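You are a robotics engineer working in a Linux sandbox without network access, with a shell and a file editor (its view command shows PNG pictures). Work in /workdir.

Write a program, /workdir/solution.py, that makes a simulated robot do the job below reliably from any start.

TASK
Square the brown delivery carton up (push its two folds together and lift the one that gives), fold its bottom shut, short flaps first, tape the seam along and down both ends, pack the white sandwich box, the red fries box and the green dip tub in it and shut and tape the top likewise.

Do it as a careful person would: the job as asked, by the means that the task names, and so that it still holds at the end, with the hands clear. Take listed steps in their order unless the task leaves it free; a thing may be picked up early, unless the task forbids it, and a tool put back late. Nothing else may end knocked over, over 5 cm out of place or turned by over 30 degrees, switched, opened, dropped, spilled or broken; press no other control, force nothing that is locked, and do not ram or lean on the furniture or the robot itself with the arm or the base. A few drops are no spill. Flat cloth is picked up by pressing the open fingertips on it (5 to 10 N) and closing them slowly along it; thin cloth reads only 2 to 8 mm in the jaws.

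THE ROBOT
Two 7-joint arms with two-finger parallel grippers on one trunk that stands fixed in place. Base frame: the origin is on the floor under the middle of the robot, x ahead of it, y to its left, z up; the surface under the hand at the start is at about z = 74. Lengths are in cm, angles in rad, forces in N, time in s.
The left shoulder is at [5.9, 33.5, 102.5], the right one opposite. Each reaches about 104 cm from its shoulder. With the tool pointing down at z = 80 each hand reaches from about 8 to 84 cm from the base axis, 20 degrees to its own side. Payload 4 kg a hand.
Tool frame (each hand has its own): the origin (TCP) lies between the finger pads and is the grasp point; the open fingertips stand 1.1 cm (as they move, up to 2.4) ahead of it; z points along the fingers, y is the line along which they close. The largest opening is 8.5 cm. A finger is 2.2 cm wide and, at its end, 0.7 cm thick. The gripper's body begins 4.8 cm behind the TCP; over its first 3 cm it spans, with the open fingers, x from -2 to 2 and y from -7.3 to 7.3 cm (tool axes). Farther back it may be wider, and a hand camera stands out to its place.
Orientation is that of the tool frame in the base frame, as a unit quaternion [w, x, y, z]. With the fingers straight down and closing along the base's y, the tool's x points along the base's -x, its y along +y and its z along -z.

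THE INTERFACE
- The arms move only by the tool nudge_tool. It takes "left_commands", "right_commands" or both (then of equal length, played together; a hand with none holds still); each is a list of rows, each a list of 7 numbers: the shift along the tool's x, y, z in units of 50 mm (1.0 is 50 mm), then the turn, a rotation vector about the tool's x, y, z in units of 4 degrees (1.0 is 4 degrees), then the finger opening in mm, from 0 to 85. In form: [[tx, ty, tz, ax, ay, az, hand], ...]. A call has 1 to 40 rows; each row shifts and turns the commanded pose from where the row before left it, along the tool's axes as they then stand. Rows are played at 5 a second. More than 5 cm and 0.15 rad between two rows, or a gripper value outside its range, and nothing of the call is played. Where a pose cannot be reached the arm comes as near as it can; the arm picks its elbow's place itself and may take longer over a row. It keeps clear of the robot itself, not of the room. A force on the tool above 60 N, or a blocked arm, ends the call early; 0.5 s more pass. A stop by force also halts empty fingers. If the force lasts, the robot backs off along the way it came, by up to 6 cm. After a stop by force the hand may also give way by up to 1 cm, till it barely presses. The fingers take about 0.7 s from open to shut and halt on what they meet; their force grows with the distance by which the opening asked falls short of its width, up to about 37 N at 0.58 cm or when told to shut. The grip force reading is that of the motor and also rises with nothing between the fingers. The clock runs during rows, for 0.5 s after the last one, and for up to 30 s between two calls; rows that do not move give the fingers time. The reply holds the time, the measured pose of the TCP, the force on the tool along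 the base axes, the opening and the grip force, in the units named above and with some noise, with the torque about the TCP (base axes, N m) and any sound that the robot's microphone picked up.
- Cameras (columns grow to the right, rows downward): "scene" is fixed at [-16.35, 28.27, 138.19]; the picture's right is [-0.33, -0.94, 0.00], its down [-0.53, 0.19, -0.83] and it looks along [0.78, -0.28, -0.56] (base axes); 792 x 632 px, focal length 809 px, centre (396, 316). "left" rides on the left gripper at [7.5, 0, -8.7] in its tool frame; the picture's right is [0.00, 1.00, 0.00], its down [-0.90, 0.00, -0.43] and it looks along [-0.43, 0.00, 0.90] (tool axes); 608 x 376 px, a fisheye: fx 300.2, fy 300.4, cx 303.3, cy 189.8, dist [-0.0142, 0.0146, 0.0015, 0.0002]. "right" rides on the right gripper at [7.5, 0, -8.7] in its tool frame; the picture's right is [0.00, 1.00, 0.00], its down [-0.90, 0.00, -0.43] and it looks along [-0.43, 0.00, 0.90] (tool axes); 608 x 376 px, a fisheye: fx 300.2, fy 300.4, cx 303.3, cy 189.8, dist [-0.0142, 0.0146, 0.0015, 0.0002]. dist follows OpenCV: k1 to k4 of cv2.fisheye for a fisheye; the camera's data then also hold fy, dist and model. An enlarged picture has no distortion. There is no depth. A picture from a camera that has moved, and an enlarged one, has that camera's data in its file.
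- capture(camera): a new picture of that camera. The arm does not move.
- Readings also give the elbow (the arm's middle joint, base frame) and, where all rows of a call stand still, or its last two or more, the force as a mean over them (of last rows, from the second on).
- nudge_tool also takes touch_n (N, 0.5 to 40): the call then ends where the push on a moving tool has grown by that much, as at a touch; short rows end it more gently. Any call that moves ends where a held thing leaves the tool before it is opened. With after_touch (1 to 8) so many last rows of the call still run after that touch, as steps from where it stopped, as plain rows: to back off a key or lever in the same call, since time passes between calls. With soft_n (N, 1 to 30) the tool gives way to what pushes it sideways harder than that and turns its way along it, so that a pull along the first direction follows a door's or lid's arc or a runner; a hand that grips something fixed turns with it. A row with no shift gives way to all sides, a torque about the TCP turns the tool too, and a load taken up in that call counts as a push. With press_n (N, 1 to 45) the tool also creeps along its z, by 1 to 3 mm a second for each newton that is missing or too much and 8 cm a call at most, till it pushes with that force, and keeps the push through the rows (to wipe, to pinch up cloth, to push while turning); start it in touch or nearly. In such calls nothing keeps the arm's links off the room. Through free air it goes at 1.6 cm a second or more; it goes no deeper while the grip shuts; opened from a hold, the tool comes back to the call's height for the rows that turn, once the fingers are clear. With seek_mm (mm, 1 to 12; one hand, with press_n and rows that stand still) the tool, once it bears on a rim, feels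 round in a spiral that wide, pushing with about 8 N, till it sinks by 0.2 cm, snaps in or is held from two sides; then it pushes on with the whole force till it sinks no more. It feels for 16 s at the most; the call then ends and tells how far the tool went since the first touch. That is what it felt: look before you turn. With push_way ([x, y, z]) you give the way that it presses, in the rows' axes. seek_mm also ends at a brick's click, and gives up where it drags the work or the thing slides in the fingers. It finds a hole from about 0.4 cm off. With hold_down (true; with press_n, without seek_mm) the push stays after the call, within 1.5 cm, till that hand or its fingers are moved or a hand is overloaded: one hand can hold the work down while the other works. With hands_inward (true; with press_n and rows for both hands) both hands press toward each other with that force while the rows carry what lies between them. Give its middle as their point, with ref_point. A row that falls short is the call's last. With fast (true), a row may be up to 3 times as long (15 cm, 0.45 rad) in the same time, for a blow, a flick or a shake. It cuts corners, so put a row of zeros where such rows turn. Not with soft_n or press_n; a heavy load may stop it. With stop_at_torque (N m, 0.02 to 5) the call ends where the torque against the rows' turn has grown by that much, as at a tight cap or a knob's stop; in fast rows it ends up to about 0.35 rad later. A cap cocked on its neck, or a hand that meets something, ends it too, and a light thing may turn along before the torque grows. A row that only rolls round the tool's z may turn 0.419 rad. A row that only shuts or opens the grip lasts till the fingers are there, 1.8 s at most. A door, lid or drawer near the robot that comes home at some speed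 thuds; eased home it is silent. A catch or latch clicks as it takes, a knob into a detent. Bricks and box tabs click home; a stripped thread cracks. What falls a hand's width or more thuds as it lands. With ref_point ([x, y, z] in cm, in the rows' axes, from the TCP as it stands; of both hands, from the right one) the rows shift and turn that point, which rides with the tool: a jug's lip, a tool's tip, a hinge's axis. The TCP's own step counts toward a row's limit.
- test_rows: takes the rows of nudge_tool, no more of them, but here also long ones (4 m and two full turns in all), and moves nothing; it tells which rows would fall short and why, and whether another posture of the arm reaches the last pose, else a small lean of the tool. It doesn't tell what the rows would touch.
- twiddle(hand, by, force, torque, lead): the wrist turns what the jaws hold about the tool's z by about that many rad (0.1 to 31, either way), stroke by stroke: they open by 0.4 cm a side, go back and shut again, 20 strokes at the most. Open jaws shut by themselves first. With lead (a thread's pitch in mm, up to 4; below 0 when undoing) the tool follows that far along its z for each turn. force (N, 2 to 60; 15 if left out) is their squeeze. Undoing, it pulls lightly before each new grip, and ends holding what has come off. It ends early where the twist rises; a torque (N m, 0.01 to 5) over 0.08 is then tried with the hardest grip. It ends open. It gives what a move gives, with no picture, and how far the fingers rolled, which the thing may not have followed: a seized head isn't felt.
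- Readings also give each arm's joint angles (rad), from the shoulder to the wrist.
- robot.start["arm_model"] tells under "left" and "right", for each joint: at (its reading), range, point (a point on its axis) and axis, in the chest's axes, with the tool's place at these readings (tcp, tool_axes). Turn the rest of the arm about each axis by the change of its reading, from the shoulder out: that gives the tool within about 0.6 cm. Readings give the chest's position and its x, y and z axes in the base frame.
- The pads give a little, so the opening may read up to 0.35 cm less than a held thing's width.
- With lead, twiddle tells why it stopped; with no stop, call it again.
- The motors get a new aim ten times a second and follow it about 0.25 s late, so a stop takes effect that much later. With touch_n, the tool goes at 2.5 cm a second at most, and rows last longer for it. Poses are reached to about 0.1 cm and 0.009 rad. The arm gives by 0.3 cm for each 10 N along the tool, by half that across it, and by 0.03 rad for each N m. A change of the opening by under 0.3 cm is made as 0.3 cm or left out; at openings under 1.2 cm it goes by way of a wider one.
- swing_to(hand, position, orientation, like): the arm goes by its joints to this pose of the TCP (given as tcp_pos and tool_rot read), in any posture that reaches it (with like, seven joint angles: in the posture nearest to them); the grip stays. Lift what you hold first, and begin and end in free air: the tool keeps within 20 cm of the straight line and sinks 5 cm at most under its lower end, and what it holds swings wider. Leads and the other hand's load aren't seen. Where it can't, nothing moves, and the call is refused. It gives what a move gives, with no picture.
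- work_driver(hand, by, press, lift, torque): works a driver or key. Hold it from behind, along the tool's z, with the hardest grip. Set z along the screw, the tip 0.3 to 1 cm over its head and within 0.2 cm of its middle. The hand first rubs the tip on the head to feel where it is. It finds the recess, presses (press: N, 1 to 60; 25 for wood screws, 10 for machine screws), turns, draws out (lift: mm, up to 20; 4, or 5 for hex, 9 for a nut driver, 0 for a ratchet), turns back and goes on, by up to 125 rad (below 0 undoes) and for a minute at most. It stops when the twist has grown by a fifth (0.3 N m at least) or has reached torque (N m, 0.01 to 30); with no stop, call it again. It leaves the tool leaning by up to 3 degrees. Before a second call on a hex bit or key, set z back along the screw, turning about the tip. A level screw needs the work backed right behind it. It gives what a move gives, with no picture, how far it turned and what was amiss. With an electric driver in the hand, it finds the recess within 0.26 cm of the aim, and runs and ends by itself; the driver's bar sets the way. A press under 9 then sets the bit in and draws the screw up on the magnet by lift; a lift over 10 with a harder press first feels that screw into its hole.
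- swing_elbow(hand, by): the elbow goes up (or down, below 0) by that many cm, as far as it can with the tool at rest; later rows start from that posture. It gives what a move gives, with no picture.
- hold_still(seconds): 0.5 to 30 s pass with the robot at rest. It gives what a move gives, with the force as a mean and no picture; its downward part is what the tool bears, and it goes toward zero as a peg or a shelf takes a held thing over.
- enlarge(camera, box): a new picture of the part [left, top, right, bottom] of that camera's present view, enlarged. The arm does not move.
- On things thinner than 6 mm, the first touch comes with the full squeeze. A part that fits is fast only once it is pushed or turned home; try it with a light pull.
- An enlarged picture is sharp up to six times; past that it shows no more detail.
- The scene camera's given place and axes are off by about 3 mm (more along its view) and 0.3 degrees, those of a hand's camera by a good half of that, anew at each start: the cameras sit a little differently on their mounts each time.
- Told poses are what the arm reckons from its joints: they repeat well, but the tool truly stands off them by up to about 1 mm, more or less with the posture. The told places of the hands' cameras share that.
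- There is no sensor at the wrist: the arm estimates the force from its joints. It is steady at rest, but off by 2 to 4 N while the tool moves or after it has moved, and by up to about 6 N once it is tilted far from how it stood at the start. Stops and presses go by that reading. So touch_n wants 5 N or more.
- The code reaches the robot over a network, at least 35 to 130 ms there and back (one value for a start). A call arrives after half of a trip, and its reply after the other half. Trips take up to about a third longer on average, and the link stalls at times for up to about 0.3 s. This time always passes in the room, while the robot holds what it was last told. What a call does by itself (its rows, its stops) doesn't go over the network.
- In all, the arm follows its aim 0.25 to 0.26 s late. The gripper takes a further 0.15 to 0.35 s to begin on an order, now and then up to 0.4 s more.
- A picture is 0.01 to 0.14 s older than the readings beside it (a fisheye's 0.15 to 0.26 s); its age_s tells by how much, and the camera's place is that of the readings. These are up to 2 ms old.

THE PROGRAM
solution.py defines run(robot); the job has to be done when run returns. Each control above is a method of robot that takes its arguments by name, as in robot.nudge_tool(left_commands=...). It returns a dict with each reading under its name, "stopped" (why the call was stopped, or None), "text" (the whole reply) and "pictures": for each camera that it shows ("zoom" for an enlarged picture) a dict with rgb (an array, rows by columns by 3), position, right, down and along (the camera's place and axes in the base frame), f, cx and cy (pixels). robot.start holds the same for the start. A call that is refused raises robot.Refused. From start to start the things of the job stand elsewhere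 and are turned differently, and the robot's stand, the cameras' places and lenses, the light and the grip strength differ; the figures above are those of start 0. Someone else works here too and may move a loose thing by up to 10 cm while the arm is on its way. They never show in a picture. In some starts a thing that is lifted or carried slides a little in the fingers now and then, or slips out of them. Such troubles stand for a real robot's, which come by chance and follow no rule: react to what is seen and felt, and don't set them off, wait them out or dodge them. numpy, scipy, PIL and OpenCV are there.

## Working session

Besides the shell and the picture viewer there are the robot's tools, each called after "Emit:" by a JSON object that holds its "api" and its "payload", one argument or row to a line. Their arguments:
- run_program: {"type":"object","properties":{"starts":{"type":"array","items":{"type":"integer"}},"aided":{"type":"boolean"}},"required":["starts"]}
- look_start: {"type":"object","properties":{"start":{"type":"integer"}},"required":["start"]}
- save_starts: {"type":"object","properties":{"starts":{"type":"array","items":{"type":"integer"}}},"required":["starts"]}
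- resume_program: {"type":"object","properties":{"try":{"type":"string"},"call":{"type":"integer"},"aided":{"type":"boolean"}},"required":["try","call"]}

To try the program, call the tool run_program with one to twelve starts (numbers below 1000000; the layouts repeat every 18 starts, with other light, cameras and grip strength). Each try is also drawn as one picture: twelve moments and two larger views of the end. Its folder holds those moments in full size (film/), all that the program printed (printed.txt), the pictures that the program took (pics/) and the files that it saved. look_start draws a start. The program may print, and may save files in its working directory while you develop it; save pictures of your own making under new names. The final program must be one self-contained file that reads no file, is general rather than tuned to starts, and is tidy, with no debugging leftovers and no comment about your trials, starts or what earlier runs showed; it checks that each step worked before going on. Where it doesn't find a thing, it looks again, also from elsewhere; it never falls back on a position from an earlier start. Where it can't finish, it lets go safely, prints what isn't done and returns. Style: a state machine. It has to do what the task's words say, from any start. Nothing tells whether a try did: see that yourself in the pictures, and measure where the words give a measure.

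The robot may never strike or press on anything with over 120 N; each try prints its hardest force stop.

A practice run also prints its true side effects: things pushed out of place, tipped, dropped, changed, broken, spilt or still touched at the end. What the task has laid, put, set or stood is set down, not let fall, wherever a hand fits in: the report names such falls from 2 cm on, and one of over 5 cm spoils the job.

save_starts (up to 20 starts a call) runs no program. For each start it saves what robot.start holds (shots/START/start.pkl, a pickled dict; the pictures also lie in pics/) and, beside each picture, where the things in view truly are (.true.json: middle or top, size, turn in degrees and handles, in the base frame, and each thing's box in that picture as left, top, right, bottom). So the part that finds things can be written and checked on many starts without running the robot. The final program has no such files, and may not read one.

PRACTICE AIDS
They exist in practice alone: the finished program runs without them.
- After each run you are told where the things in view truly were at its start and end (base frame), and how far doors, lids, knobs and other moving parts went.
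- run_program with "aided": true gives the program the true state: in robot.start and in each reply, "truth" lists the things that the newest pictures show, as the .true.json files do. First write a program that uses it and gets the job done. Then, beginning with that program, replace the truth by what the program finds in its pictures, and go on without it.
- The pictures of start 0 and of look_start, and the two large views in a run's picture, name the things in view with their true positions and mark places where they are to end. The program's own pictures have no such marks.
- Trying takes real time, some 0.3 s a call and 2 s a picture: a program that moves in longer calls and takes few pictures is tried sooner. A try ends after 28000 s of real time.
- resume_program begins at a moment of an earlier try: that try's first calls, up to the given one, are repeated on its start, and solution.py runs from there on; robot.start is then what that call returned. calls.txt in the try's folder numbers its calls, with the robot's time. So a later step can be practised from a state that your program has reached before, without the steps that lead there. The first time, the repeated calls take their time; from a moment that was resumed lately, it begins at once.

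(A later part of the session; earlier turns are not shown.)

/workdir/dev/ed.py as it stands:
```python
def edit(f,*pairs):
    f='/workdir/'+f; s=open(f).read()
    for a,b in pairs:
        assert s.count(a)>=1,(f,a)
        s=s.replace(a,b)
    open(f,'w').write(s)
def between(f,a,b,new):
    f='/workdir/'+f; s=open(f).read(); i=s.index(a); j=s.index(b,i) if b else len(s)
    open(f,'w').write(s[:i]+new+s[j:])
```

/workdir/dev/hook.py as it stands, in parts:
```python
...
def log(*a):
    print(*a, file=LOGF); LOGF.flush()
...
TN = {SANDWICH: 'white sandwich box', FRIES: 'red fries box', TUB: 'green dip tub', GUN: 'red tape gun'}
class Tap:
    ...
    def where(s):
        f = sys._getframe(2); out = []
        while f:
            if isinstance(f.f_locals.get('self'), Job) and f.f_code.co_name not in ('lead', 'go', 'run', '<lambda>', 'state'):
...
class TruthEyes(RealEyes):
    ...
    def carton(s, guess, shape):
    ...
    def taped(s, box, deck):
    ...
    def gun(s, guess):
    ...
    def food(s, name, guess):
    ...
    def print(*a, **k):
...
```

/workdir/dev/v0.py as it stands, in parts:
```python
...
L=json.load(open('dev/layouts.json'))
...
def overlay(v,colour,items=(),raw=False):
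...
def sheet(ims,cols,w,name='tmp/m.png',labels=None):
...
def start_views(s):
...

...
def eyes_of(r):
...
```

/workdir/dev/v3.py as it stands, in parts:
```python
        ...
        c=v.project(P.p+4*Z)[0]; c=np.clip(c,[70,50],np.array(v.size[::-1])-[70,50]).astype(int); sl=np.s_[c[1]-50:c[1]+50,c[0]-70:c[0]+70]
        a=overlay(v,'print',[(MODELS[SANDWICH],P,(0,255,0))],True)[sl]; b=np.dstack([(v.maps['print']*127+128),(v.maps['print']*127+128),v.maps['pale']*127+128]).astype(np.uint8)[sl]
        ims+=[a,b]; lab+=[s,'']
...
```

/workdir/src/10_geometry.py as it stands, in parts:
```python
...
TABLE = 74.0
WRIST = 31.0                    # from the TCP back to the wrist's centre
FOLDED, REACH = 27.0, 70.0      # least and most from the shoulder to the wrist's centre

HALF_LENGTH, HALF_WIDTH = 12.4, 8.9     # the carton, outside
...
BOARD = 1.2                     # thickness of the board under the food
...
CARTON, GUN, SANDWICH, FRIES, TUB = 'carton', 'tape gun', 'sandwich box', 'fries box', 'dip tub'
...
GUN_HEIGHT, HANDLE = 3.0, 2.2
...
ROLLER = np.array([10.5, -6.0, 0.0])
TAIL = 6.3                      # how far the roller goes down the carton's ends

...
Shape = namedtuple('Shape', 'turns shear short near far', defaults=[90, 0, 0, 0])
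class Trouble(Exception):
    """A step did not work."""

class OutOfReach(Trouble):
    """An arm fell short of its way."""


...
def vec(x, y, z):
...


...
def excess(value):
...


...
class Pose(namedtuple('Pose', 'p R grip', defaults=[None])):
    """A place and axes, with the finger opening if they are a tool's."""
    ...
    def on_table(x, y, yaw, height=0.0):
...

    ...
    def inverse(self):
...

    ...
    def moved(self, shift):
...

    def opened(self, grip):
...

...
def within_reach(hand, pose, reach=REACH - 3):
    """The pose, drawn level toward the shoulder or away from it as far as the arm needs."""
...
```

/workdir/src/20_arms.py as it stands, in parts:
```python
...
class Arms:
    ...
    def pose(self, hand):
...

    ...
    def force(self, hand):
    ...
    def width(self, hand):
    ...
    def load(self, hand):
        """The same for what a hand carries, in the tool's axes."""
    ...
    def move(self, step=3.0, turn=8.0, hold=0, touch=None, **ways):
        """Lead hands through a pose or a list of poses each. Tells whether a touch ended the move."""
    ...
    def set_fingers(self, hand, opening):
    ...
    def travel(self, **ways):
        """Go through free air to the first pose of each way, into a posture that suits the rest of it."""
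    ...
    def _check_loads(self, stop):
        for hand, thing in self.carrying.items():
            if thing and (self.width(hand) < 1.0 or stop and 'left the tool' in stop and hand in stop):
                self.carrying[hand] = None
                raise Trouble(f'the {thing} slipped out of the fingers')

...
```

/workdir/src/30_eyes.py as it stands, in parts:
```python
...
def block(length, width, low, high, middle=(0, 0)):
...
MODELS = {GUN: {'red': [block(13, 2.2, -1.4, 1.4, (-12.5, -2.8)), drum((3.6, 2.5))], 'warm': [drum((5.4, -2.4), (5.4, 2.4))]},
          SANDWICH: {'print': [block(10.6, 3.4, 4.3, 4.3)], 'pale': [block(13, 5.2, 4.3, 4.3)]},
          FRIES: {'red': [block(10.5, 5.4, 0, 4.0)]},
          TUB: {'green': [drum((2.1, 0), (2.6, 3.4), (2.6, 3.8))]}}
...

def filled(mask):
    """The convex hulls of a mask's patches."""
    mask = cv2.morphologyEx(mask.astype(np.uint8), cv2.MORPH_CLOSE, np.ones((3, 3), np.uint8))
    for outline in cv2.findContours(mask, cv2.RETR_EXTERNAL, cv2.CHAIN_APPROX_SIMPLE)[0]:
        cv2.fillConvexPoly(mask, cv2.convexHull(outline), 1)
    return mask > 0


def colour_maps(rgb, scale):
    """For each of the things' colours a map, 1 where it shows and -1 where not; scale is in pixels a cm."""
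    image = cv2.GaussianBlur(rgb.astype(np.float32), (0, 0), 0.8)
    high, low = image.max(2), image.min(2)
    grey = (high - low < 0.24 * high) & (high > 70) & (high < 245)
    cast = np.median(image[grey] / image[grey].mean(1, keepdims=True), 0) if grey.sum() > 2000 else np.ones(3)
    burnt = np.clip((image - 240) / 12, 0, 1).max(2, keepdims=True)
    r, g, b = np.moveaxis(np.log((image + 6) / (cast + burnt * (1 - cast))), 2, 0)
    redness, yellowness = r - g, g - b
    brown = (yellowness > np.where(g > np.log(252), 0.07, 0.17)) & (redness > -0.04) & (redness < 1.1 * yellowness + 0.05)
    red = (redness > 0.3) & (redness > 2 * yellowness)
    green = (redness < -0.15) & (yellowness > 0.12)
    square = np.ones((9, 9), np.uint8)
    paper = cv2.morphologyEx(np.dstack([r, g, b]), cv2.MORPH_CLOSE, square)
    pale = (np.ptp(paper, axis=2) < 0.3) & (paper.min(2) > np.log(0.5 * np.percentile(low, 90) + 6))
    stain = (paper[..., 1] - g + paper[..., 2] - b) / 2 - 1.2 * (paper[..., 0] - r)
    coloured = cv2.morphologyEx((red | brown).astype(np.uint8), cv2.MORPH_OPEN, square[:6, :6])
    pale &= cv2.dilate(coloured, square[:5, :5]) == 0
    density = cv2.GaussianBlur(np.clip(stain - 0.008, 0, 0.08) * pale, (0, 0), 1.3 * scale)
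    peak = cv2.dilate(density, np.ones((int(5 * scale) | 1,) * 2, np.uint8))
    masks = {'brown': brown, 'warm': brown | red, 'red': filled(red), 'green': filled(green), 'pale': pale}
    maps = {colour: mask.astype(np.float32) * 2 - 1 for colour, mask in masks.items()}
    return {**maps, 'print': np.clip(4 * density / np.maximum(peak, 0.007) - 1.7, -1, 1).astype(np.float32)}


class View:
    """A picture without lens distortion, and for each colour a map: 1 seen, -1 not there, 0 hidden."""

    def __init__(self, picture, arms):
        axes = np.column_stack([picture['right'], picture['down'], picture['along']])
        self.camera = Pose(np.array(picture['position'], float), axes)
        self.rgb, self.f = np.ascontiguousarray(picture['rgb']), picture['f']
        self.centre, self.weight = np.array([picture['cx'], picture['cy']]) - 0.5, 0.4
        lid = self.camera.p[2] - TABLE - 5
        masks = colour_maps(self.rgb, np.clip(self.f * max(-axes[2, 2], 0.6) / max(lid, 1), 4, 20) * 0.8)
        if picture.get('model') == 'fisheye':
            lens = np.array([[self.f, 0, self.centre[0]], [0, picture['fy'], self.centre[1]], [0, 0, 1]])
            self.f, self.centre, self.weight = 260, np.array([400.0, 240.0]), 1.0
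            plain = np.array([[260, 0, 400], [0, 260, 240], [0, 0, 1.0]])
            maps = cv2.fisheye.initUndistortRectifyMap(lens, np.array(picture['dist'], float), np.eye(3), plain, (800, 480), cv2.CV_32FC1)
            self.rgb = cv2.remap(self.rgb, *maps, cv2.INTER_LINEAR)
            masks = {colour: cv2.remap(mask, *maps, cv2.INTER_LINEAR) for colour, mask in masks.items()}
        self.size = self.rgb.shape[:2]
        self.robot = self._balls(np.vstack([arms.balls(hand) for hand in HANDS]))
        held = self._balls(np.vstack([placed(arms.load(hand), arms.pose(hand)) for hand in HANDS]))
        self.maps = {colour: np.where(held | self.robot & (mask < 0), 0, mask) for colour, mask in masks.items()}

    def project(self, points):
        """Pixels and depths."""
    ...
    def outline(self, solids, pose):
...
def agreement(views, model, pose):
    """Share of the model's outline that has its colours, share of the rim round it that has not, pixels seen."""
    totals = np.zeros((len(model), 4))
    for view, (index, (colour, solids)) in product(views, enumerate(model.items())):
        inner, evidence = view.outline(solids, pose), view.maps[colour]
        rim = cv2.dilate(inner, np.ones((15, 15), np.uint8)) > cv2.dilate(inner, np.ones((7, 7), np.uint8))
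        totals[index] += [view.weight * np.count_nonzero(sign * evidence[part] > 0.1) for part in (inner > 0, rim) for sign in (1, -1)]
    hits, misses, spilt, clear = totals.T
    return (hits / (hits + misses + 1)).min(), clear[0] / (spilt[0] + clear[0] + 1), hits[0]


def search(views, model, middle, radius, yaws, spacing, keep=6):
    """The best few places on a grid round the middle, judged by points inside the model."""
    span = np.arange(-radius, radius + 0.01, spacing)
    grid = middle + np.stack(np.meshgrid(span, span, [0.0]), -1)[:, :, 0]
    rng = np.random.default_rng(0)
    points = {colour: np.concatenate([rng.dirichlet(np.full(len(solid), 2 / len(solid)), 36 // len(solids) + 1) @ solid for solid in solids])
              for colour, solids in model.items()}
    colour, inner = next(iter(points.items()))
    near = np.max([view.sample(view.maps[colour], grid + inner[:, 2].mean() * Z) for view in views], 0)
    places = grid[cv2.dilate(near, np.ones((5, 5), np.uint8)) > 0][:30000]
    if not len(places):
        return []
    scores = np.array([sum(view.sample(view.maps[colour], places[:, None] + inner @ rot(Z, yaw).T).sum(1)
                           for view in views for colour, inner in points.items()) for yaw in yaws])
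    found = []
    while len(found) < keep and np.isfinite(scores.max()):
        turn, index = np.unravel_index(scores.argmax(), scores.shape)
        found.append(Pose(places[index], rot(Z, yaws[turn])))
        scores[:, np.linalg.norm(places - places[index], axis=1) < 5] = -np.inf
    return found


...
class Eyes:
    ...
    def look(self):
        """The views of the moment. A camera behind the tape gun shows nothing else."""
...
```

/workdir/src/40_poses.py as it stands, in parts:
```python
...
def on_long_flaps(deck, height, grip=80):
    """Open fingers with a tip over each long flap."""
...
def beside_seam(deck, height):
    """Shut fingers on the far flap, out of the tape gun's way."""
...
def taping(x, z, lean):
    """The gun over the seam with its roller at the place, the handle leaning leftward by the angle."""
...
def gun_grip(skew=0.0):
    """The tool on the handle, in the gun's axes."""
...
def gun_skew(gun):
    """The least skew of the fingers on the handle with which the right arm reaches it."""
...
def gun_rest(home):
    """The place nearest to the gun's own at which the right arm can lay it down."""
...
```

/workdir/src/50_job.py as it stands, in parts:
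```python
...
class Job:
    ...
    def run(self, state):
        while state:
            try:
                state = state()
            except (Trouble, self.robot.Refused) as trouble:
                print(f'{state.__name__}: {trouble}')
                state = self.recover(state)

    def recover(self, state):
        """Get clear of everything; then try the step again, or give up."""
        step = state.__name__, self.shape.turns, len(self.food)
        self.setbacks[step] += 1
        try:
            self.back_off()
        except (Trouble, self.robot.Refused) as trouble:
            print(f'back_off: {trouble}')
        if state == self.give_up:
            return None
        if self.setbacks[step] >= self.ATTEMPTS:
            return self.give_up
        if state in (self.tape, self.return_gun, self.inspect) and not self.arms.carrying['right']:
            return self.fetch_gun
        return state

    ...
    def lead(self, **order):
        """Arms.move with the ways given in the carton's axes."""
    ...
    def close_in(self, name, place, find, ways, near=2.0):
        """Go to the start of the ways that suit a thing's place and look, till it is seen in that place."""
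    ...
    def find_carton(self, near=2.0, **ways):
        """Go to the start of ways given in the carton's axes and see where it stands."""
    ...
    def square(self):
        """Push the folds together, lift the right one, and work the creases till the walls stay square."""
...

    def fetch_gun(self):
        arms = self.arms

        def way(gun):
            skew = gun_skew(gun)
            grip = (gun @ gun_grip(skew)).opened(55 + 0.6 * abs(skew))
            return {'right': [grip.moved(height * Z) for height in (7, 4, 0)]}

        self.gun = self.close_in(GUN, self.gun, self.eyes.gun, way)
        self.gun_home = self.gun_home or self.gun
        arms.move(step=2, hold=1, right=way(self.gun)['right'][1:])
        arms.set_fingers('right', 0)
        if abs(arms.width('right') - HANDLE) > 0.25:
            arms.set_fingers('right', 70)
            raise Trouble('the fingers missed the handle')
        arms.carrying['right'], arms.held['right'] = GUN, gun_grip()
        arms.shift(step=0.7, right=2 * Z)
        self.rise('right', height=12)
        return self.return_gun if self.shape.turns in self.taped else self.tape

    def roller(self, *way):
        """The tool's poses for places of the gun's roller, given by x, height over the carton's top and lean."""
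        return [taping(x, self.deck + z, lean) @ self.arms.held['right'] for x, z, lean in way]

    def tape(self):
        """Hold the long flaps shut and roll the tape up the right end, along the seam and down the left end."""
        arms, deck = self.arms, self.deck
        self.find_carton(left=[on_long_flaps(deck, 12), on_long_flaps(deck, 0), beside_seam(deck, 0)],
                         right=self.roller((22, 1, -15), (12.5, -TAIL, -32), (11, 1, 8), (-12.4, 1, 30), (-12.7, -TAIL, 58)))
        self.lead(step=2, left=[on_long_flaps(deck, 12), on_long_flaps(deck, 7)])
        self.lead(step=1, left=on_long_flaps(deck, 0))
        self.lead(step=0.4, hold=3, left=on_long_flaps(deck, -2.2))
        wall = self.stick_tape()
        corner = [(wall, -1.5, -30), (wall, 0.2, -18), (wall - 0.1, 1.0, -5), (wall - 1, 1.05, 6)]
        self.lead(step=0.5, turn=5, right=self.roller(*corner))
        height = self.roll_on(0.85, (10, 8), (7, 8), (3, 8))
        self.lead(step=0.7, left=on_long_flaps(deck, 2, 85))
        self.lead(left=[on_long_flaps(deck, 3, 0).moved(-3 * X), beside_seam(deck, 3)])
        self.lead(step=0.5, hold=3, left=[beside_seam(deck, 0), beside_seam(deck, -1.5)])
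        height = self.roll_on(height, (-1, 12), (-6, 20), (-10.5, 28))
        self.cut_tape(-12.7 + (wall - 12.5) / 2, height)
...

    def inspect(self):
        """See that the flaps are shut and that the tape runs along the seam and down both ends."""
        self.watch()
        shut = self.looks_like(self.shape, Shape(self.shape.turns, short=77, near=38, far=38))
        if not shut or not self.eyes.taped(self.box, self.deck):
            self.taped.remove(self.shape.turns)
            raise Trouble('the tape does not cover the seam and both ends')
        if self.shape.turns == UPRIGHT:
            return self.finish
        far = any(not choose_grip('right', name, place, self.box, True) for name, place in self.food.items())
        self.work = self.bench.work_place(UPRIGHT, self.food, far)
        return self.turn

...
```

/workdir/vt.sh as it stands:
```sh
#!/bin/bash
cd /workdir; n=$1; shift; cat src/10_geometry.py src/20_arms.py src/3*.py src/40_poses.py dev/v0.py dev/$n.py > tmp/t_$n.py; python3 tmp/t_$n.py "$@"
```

View /workdir/tmp/m.png

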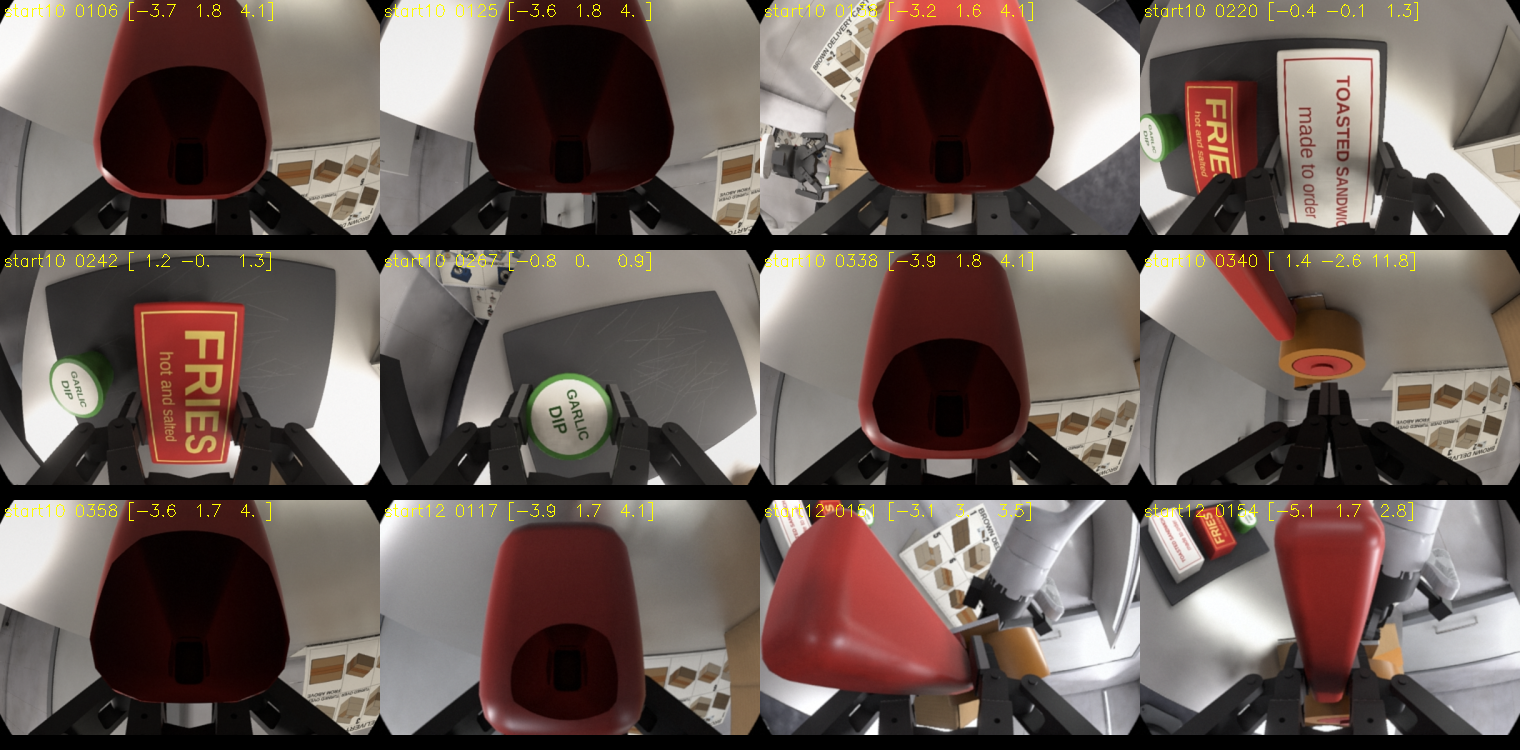

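```bash
cd /workdir && python3 - <<'P'
import sys; sys.path.insert(0,'/workdir/dev')
from ed import *
edit('src/10_geometry.py',("TAIL = 6.3  ","TAIL = 5.2  "),
('''class OutOfReach(Trouble):''','''class Slip(Trouble):
    """A thing has left the fingers."""

    def __init__(self, thing, place):
        super().__init__(f'the {thing} slipped out of the fingers')
        self.thing, self.place = thing, place


class OutOfReach(Trouble):'''))
edit('src/20_arms.py',("""                raise Trouble(f'the {thing} slipped out of the fingers')""","""                raise Slip(thing, self.pose(hand) @ self.held[hand].inverse())"""))
between('src/50_job.py',"    def fetch_gun(self):","    def inspect(self):",'''    def fetch_gun(self):
        arms = self.arms

        def way(gun):
            skew = gun_skew(gun)
            grip = (gun @ gun_grip(skew)).opened(55 + 0.6 * abs(skew))
            return {'right': [grip.moved(height * Z) for height in (7, 4, 0)]}

        if not arms.carrying['right']:
            self.gun = self.close_in(GUN, self.gun, self.eyes.gun, way)
            self.gun_home = self.gun_home or self.gun
            arms.move(step=2, hold=1, right=way(self.gun)['right'][1:])
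            arms.set_fingers('right', 0)
            if abs(arms.width('right') - HANDLE) > 0.25:
                arms.set_fingers('right', 70)
                raise Trouble('the fingers missed the handle')
            arms.carrying['right'], arms.held['right'] = GUN, gun_grip()
            arms.move(step=0.7, right=[within_reach('right', arms.aim['right'].moved(lift * Z), LADEN) for lift in (1, 3)])
        return self.return_gun if self.shape.turns in self.taped else self.tape

    def roller(self, *spots):
        """The tool's poses for spots of the gun's roller: its x, the gun's lean, its height over the carton's top."""
        return [taping(x, self.deck + z, lean) @ self.arms.held['right'] for x, lean, z in spots]

    def tape(self):
        """Hold the long flaps shut and roll the tape up the right end, along the seam and down the left end."""
        deck = self.deck
        self.find_carton(left=[on_long_flaps(deck, 12), on_long_flaps(deck, 0), beside_seam(deck, 0)],
                         right=self.roller((22, -15, 1), (13, -32, -TAIL), (11, 8, 1), (-12, 28, 1), (-13, 58, -TAIL)))
        self.lead(step=2, left=[on_long_flaps(deck, 12), on_long_flaps(deck, 7)])
        self.lead(step=1, left=on_long_flaps(deck, 0))
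        self.lead(step=0.4, hold=3, left=on_long_flaps(deck, -2.2))

        self.lead(step=1.5, right=self.roller((19, -32, -TAIL), (14.8, -32, -TAIL)))
        spot = self.roll(self.land(vec(14.5, -32, -TAIL), -X), -X, *[(0, 0, TAIL / 2 - 0.1)] * 2)
        self.lead(step=0.7, turn=5, right=self.roller(spot + (1.5, 7, 0.4), spot + (1.5, 22, 2.8), (11.4, 8, 2.6)))
        spot = self.roll(self.land(vec(11.4, 8, 2), -Z), -Z, *[(-2.8, 0, 0)] * 3)
        self.lead(step=0.7, left=on_long_flaps(deck, 2, 85))
        self.lead(left=[on_long_flaps(deck, 3, 0).moved(-3 * X), beside_seam(deck, 3)])
        self.lead(step=0.5, hold=3, left=[beside_seam(deck, 0), beside_seam(deck, -1.5)])
        spot = self.roll(spot, -Z, *[(-3, 4, 0)] * 5)
        self.lead(step=0.7, turn=5, right=self.roller(spot + (-0.4, 2, 1.3), spot + (-3, 12, 1.1), (-15.2, 58, -1)))
        spot = self.roll(self.land(vec(-14.5, 58, -1), X), X, *[(0, 0, 0.5 - TAIL / 2)] * 2)
        self.cut_tape(spot)

        self.shape = Shape(self.shape.turns, short=90, near=90, far=90)
        self.taped.add(self.shape.turns)
        self.lead(step=1, left=beside_seam(deck, 4))
        self.lead(left=beside_seam(deck, 8).moved(-10 * X))
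        return self.return_gun

    def pressing(self, push):
        """Whether the roller bears on the carton as hard as it may."""
        return -self.arms.force('right') @ self.box.R @ push > 12 or self.arms.width('right') > HANDLE + 0.12

    def land(self, spot, push):
        """Bring the roller onto the card till tape is heard to come off. Tells the spot at which it then is."""
        for _ in range(14):
            self.lead(step=0.5, hold=2, right=self.roller(spot))
            if self.pressing(push):
                return spot
            if 'rip' in self.arms.heard:
                return spot + 0.25 * push
            spot = spot + 0.25 * push
        raise Trouble('the roller does not meet the carton')

    def roll(self, spot, push, *strokes):
        """Roll on by strokes, pressing just so hard that tape comes off in each."""
        for stroke in strokes:
            self.lead(step=0.6, hold=2, right=self.roller(spot, spot + stroke))
            spot = spot + stroke
            if self.pressing(push):
                spot = spot - 0.2 * push
            elif 'rip' not in self.arms.heard:
                spot = self.land(spot + 0.25 * push, push)
        return spot

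    def cut_tape(self, spot):
        """Lean the blade onto the tape, then take the gun back over the carton."""
        for lean in (49, 45, 41, 37, 33):
            self.lead(turn=2, hold=2, right=self.roller((spot[0], lean, spot[2])))
            if self.arms.heard.endswith('snap'):
                break
        self.lead(step=0.7, right=self.roller((-16.5, lean, spot[2])))
        self.lead(right=self.roller((-17, 24, 4), (20, 0, 5)))

    def return_gun(self):
        arms = self.arms
        grip = gun_rest(self.gun_home) @ arms.held['right']
        arms.travel(right=[within_reach('right', grip.moved(7 * Z), LADEN), grip])
        arms.move(step=1.2, right=[within_reach('right', grip.moved(2.5 * Z), LADEN), grip.moved(0.8 * Z)])
        arms.move(step=0.3, hold=2, right=grip)
        arms.carrying['right'] = None
        arms.set_fingers('right', 50)
        arms.move(step=1.5, hold=1, right=[grip.moved(3 * Z), within_reach('right', grip.moved(7 * Z), REACH)])
        self.gun = grip @ arms.held['right'].inverse()
        if not self.eyes.gun(self.gun):
            raise Trouble('the tape gun is not lying in its place')
        return self.inspect

''')
edit('src/10_geometry.py',("FOLDED, REACH = 27.0, 70.0      # least and most from the shoulder to the wrist's centre","FOLDED, REACH = 27.0, 70.0      # least and most from the shoulder to the wrist's centre\nLADEN = 66.0                    # the most at which the arm lifts the tape gun"))
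edit('src/50_job.py',("""                state = self.recover(state)""","""                state = self.recover(state, trouble)"""),
("""    def recover(self, state):""","""    def recover(self, state, trouble):"""),
("""        self.setbacks[step] += 1
""","""        self.setbacks[step] += 1
        if isinstance(trouble, Slip) and trouble.thing == GUN:
            self.gun = Pose.on_table(*trouble.place.p[:2], self.gun.yaw, GUN_HEIGHT)
        elif isinstance(trouble, Slip):
            self.food[trouble.thing] = Pose.on_table(*trouble.place.p[:2], trouble.place.yaw)
"""))
P
cat > dev/v10.py <<'E'
ims=[];lab=[]
for f in sorted(glob.glob('runs/024_start*/look*food.pkl')):
    r=load(f)
    if r['name']!=SANDWICH: continue
    e=eyes_of(r); V=e.look(); t=r['truth'][TN[SANDWICH]]; T=Pose.on_table(*t['centre'][:2],t['yaw'],t['foot_top_z'][0]-TABLE)
    v=max(V[1:],key=lambda v:v.outline(MODELS[SANDWICH]['pale'],T).sum())
    print(f,np.round(agreement([v],MODELS[SANDWICH],T),2),np.round(agreement(V,MODELS[SANDWICH],T),2))
    ims+=[overlay(v,'print',[(MODELS[SANDWICH],T,(0,255,0))],raw=k) for k in (1,0)]; lab+=[f[5:-9]]*2
sheet(ims,4,390,labels=lab)
E
./vt.sh v10
```

```text
runs/024_start1/look_0194_food.pkl [   1.    0. 7630.] [   0.97    0.24 7834.4 ]
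runs/024_start1/look_0212_food.pkl [   1.    0. 8241.] [    0.99     0.23 10135.8 ]
runs/024_start10/look_0215_food.pkl [   0.99    0.01 7547.  ] [   0.99    0.34 9389.  ]
runs/024_start12/look_0217_food.pkl [   0.98    0.   7447.  ] [   0.99    0.33 9419.2 ]
runs/024_start17/look_0209_food.pkl [   1.    0. 7991.] [   0.99    0.37 9573.  ]
runs/024_start4/look_0197_food.pkl [   0.98    0.   8077.  ] [   0.97    0.42 9810.  ]
runs/024_start5/look_0201_food.pkl [   1.      0.01 8060.  ] [   0.98    0.42 9761.8 ]
```

View /workdir/tmp/m.png

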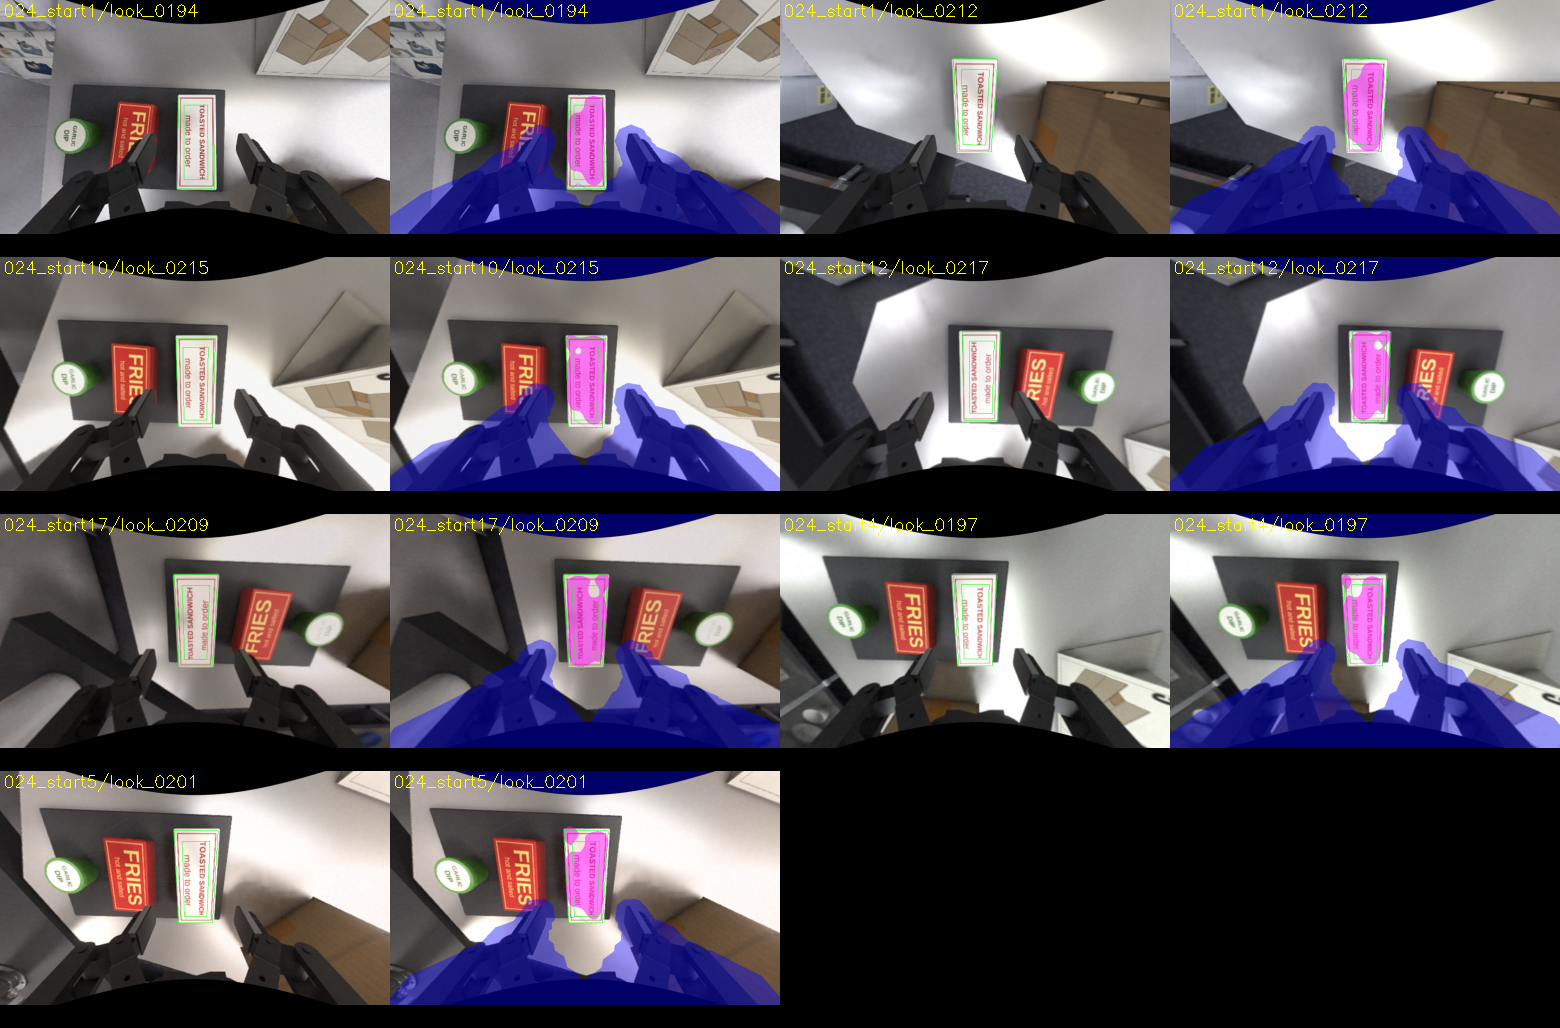

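Emit:
{"api": "save_starts", "payload": {
  "starts": [100,101,102,103,104,105,106,107,108,109,110,111,112,113,114,115,116,117]
}}

```text
shots/100: start.pkl, pics/000_scene.true.json, pics/000_right.true.json, pics/000_left.true.json
shots/101: start.pkl, pics/000_scene.true.json, pics/000_right.true.json, pics/000_left.true.json
shots/102: start.pkl, pics/000_scene.true.json, pics/000_right.true.json, pics/000_left.true.json
shots/103: start.pkl, pics/000_scene.true.json, pics/000_right.true.json, pics/000_left.true.json
shots/104: start.pkl, pics/000_scene.true.json, pics/000_right.true.json, pics/000_left.true.json
shots/105: start.pkl, pics/000_scene.true.json, pics/000_right.true.json, pics/000_left.true.json
shots/106: start.pkl, pics/000_scene.true.json, pics/000_right.true.json, pics/000_left.true.json
shots/107: start.pkl, pics/000_scene.true.json, pics/000_right.true.json, pics/000_left.true.json
shots/108: start.pkl, pics/000_scene.true.json, pics/000_right.true.json, pics/000_left.true.json
shots/109: start.pkl, pics/000_scene.true.json, pics/000_right.true.json, pics/000_left.true.json
shots/110: start.pkl, pics/000_scene.true.json, pics/000_right.true.json, pics/000_left.true.json
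shots/111: start.pkl, pics/000_scene.true.json, pics/000_right.true.json, pics/000_left.true.json
shots/112: start.pkl, pics/000_scene.true.json, pics/000_right.true.json, pics/000_left.true.json
shots/113: start.pkl, pics/000_scene.true.json, pics/000_right.true.json, pics/000_left.true.json
shots/114: start.pkl, pics/000_scene.true.json, pics/000_right.true.json, pics/000_left.true.json
shots/115: start.pkl, pics/000_scene.true.json, pics/000_right.true.json, pics/000_left.true.json
shots/116: start.pkl, pics/000_scene.true.json, pics/000_right.true.json, pics/000_left.true.json
shots/117: start.pkl, pics/000_scene.true.json, pics/000_right.true.json, pics/000_left.true.json
```

```bash
cd /workdir && cat dev/v1.py; cat > dev/v11.py <<'E'
ims=[];lab=[]
for s in map(int,sys.argv[1:]):
    st=pickle.load(open(f'shots/{s}/start.pkl','rb')); t=L[str(s%18)][TN[SANDWICH]]; V=start_views(s)
    for c,v in zip(('scene','left'),V):
        px=v.project(np.array(t['centre'])[None])[0][0].astype(int)
        im=np.pad(v.rgb,((300,300),(300,300),(0,0))); x,y=np.clip(px+300,110,[im.shape[1]-110,im.shape[0]-110])
        ims.append(im[y-66:y+66,x-100:x+100]); lab.append(f'{s} {c}')
sheet(ims,6,260,labels=lab)
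E
./vt.sh v11 $(seq 0 17)
```

```text
ims=[];guns={};E=json.load(open('dev/edges.json'))
_bf=best_fit; AG=[]
def best_fit(*a):
    r=_bf(*a); AG.append(r[1]); return r
for s in map(int,sys.argv[1:] or range(18)):
    t0=time.time(); st=pickle.load(open(f'shots/{s}/start.pkl','rb')); e=Eyes(Rb(st['pictures']),arms_of(st)); AG.clear(); f=e.survey(); o=f'{s:2d}'; items=[]
    for name,ag in zip((CARTON,GUN,FRIES,TUB,SANDWICH),AG):
        pose=f.get(name); t=L[str(s)].get(TN[name])
        if not pose: o+=f' |{name[0]} NONE'
        elif name==GUN: o+=f' |gun {pose.p[:2].round(1)} {pose.yaw:.0f}'; guns[s]=[*pose.p[:2],pose.yaw]
        elif t: d=Pose.on_table(*t['centre'][:2],t['yaw']).local(pose.p); o+=f" |{name[0]} {d[0]:.1f} {d[1]:.1f} {wrap(pose.yaw-t['yaw'],180)*(name!=TUB):.0f}"
        if pose: items.append((MODELS.get(name) or carton_model(Shape(0,FLAT)),pose,(0,255,0)))
        o+=f' ({ag[0]:.2f} {ag[1]:.2f} {ag[2]:.0f})'
    ed=e.table_edge(f[CARTON]); o+=f' edge {ed.yaw-E[str(s)][0]:.0f} {ed.p@ed.R[:,1]-E[str(s)][1]:.1f}'
    print(o,f'{time.time()-t0:.0f}s',flush=True)
    ims+=[overlay(v,'print',items) for v in e.look()]
sheet(ims[:9],3,660)
json.dump(guns,open('tmp/guns.json','w'))
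```

View /workdir/tmp/m.png

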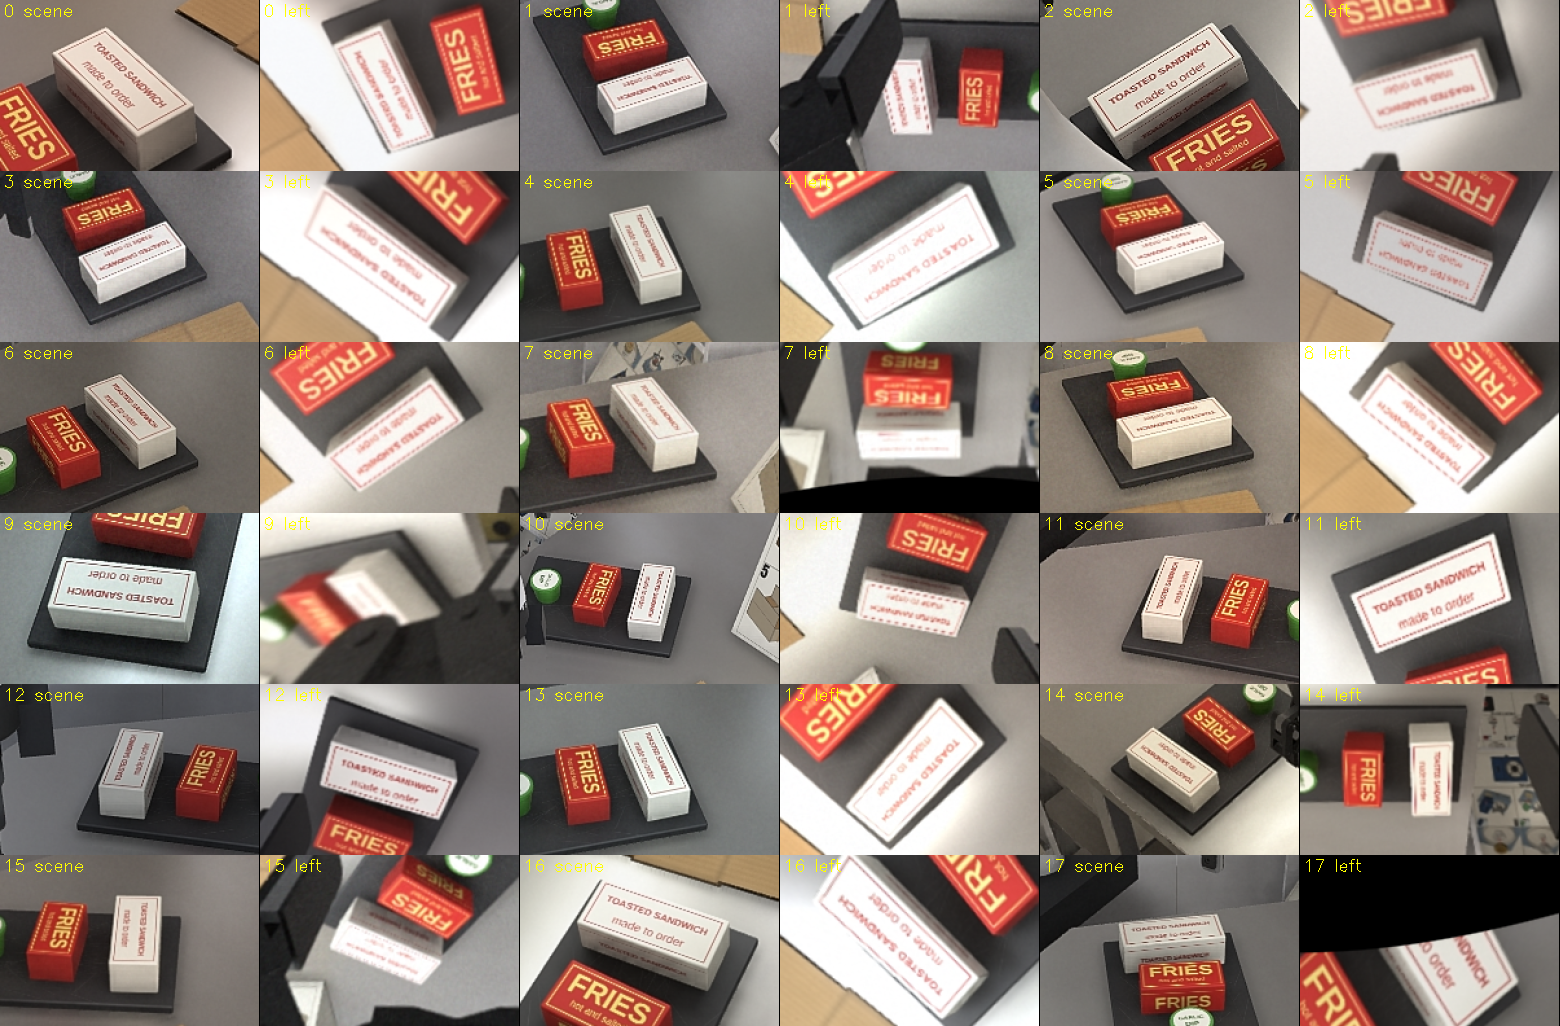

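```bash
cd /workdir && python3 - <<'P'
import sys; sys.path.insert(0,'/workdir/dev')
from ed import *
between('src/30_eyes.py',"def filled(mask):","class View:",'''def square(size):
    return np.ones((size, size), np.uint8)


def filled(mask, gap=3):
    """The convex hulls of a mask's patches, taken across small gaps."""
    mask = cv2.morphologyEx(mask.astype(np.uint8), cv2.MORPH_CLOSE, square(gap))
    for outline in cv2.findContours(mask, cv2.RETR_EXTERNAL, cv2.CHAIN_APPROX_SIMPLE)[0]:
        cv2.fillConvexPoly(mask, cv2.convexHull(outline), 1)
    return mask > 0


def colour_maps(rgb):
    """For each of the things' colours a map, 1 where it shows and -1 where not. Print is thin red on white."""
    image = cv2.GaussianBlur(rgb.astype(np.float32), (0, 0), 0.8)
    high, low = image.max(2), image.min(2)
    grey = (high - low < 0.24 * high) & (high > 70) & (high < 245)
    cast = np.median(image[grey] / image[grey].mean(1, keepdims=True), 0) if grey.sum() > 2000 else np.ones(3)
    burnt = np.clip((image - 240) / 12, 0, 1).max(2, keepdims=True)
    levels = np.log((image + 6) / (cast + burnt * (1 - cast))).astype(np.float32)
    r, g, b = np.moveaxis(levels, 2, 0)
    redness, yellowness = r - g, g - b
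    brown = (yellowness > np.where(g > np.log(252), 0.07, 0.17)) & (redness > -0.04) & (redness < 1.1 * yellowness + 0.05)
    red = (redness > 0.3) & (redness > 2 * yellowness)
    green = (redness < -0.15) & (yellowness > 0.12)
    paper = cv2.morphologyEx(levels, cv2.MORPH_CLOSE, square(9))
    pale = (np.ptp(paper, axis=2) < 0.3) & (paper.min(2) > np.log(0.45 * np.percentile(low, 90) + 6))
    coloured = cv2.morphologyEx((red | brown).astype(np.uint8), cv2.MORPH_OPEN, square(6))
    pale &= cv2.dilate(coloured, square(5)) == 0
    fading = paper - levels
    strokes = pale & (fading[..., 1] - 1.2 * fading[..., 0] > 0.03) & (fading[..., 1] > 0.7 * fading[..., 2])
    masks = {'brown': brown, 'warm': brown | red, 'red': filled(red), 'green': filled(green), 'print': filled(strokes, 5)}
    return {colour: mask.astype(np.float32) * 2 - 1 for colour, mask in masks.items()}


''')
edit('src/30_eyes.py',("""        lid = self.camera.p[2] - TABLE - 5
        masks = colour_maps(self.rgb, np.clip(self.f * max(-axes[2, 2], 0.6) / max(lid, 1), 4, 20) * 0.8)""","""        masks = colour_maps(self.rgb)"""),
("{'print': [block(10.6, 3.4, 4.3, 4.3)], 'pale': [block(13, 5.2, 4.3, 4.3)]}","{'print': [block(12.8, 5.0, 4.3, 4.3)]}"),
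("np.ones((15, 15), np.uint8)) > cv2.dilate(inner, np.ones((7, 7), np.uint8))","square(15)) > cv2.dilate(inner, square(7))"),
("cv2.dilate(near, np.ones((5, 5), np.uint8))","cv2.dilate(near, square(5))"))
edit('dev/v11.py',("im=np.pad(v.rgb,","im=np.pad(overlay(v,'print',[(MODELS[SANDWICH],Pose.on_table(*t['centre'][:2],t['yaw'],BOARD),(0,255,0))]),"))
edit('dev/v10.py',("['pale']","['print']"))
P
./vt.sh v11 $(seq 0 17)
```

```text
(no output)
```

View /workdir/tmp/m.png

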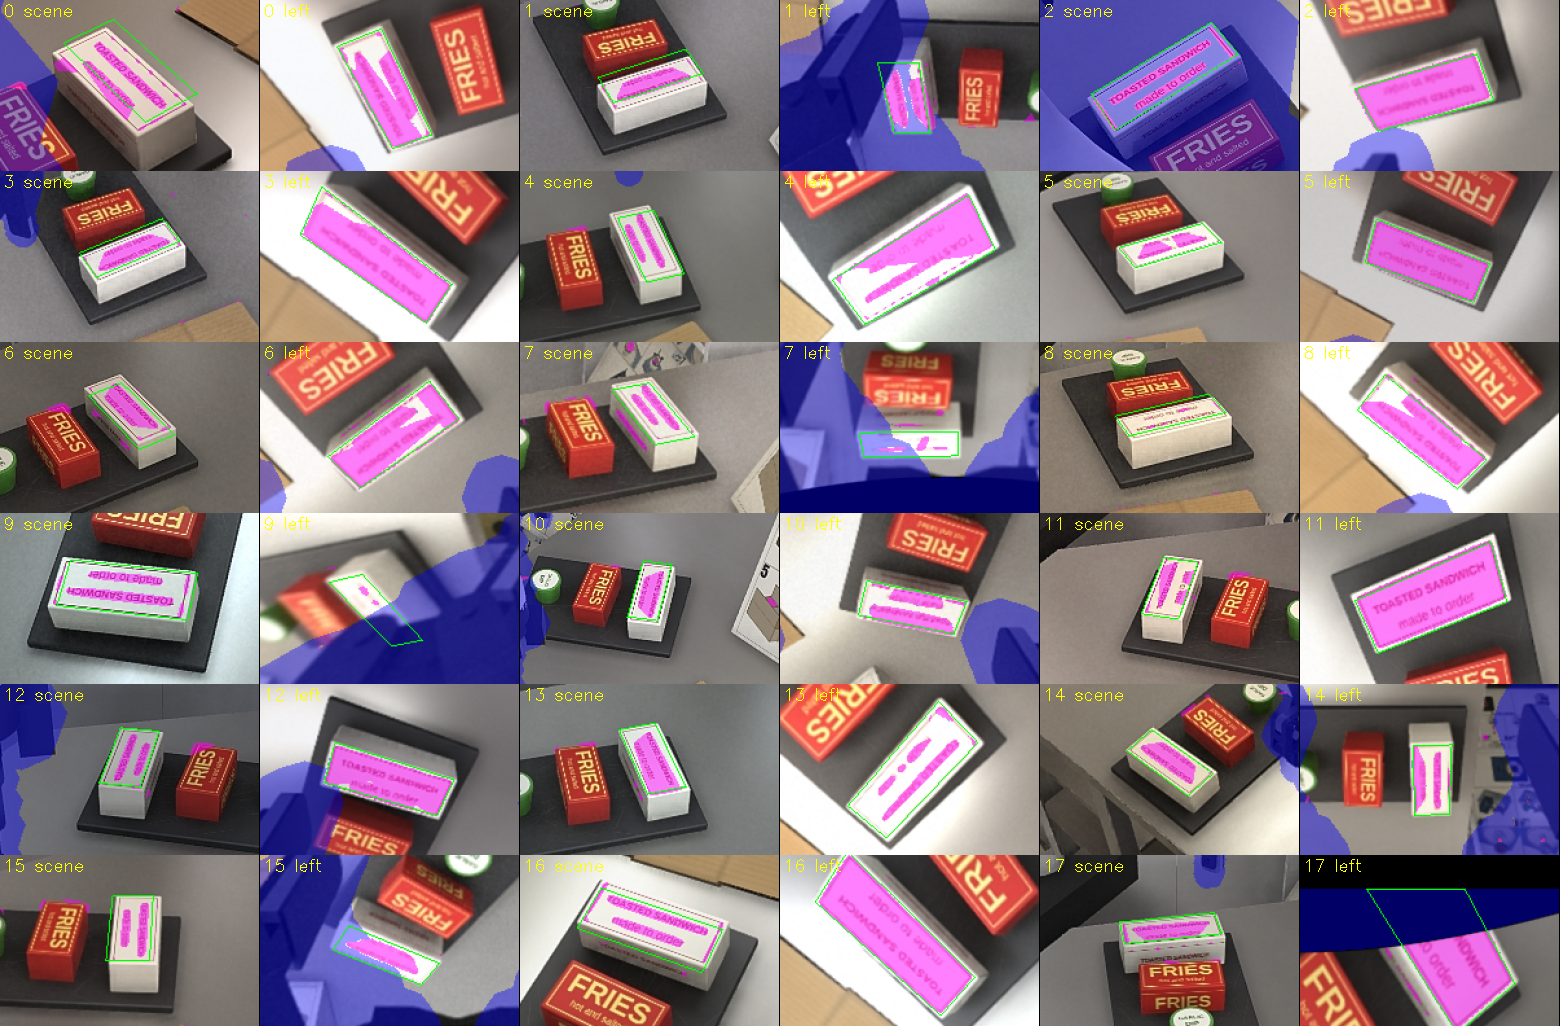

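```bash
cd /workdir && python3 - <<'P'
import sys; sys.path.insert(0,'/workdir/dev')
from ed import *
between('src/30_eyes.py',"    paper = cv2.morphologyEx(levels","    return {colour: mask.astype",'''    pinkness = (redness - 0.8 * excess(yellowness)).astype(np.float32)
    paper = cv2.dilate(low, square(7)) > 0.5 * np.percentile(low, 85)
    paper &= cv2.dilate(cv2.morphologyEx(filled(red).astype(np.uint8), cv2.MORPH_OPEN, square(int(2 * scale))), square(9)) == 0
    ink = cv2.morphologyEx(excess(pinkness), cv2.MORPH_TOPHAT, square(9)) * paper
    strokes = (ink > 0.03) & (cv2.blur(ink, (int(scale),) * 2) > 0.01) & (low > 50)
    masks = {'brown': brown, 'warm': brown | red, 'red': filled(red), 'green': filled(green), 'print': filled(strokes, int(1.3 * scale) | 1)}
''')
edit('src/30_eyes.py',("""        masks = colour_maps(self.rgb)""","""        masks = colour_maps(self.rgb, np.clip(0.8 * self.f * max(-axes[2, 2], 0.6) / max(self.camera.p[2] - TABLE - 5, 1), 5, 16))"""),
("def colour_maps(rgb):","def colour_maps(rgb, scale):"),
('''-1 where not. Print is thin red on white."""''','''-1 where not; scale is in pixels a cm."""'''),
("""    levels = np.log((image + 6) / (cast + burnt * (1 - cast))).astype(np.float32)
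    r, g, b = np.moveaxis(levels, 2, 0)""","""    r, g, b = np.moveaxis(np.log((image + 6) / (cast + burnt * (1 - cast))), 2, 0)"""))
P
./vt.sh v11 $(seq 0 17)
```

```text
(no output)
```

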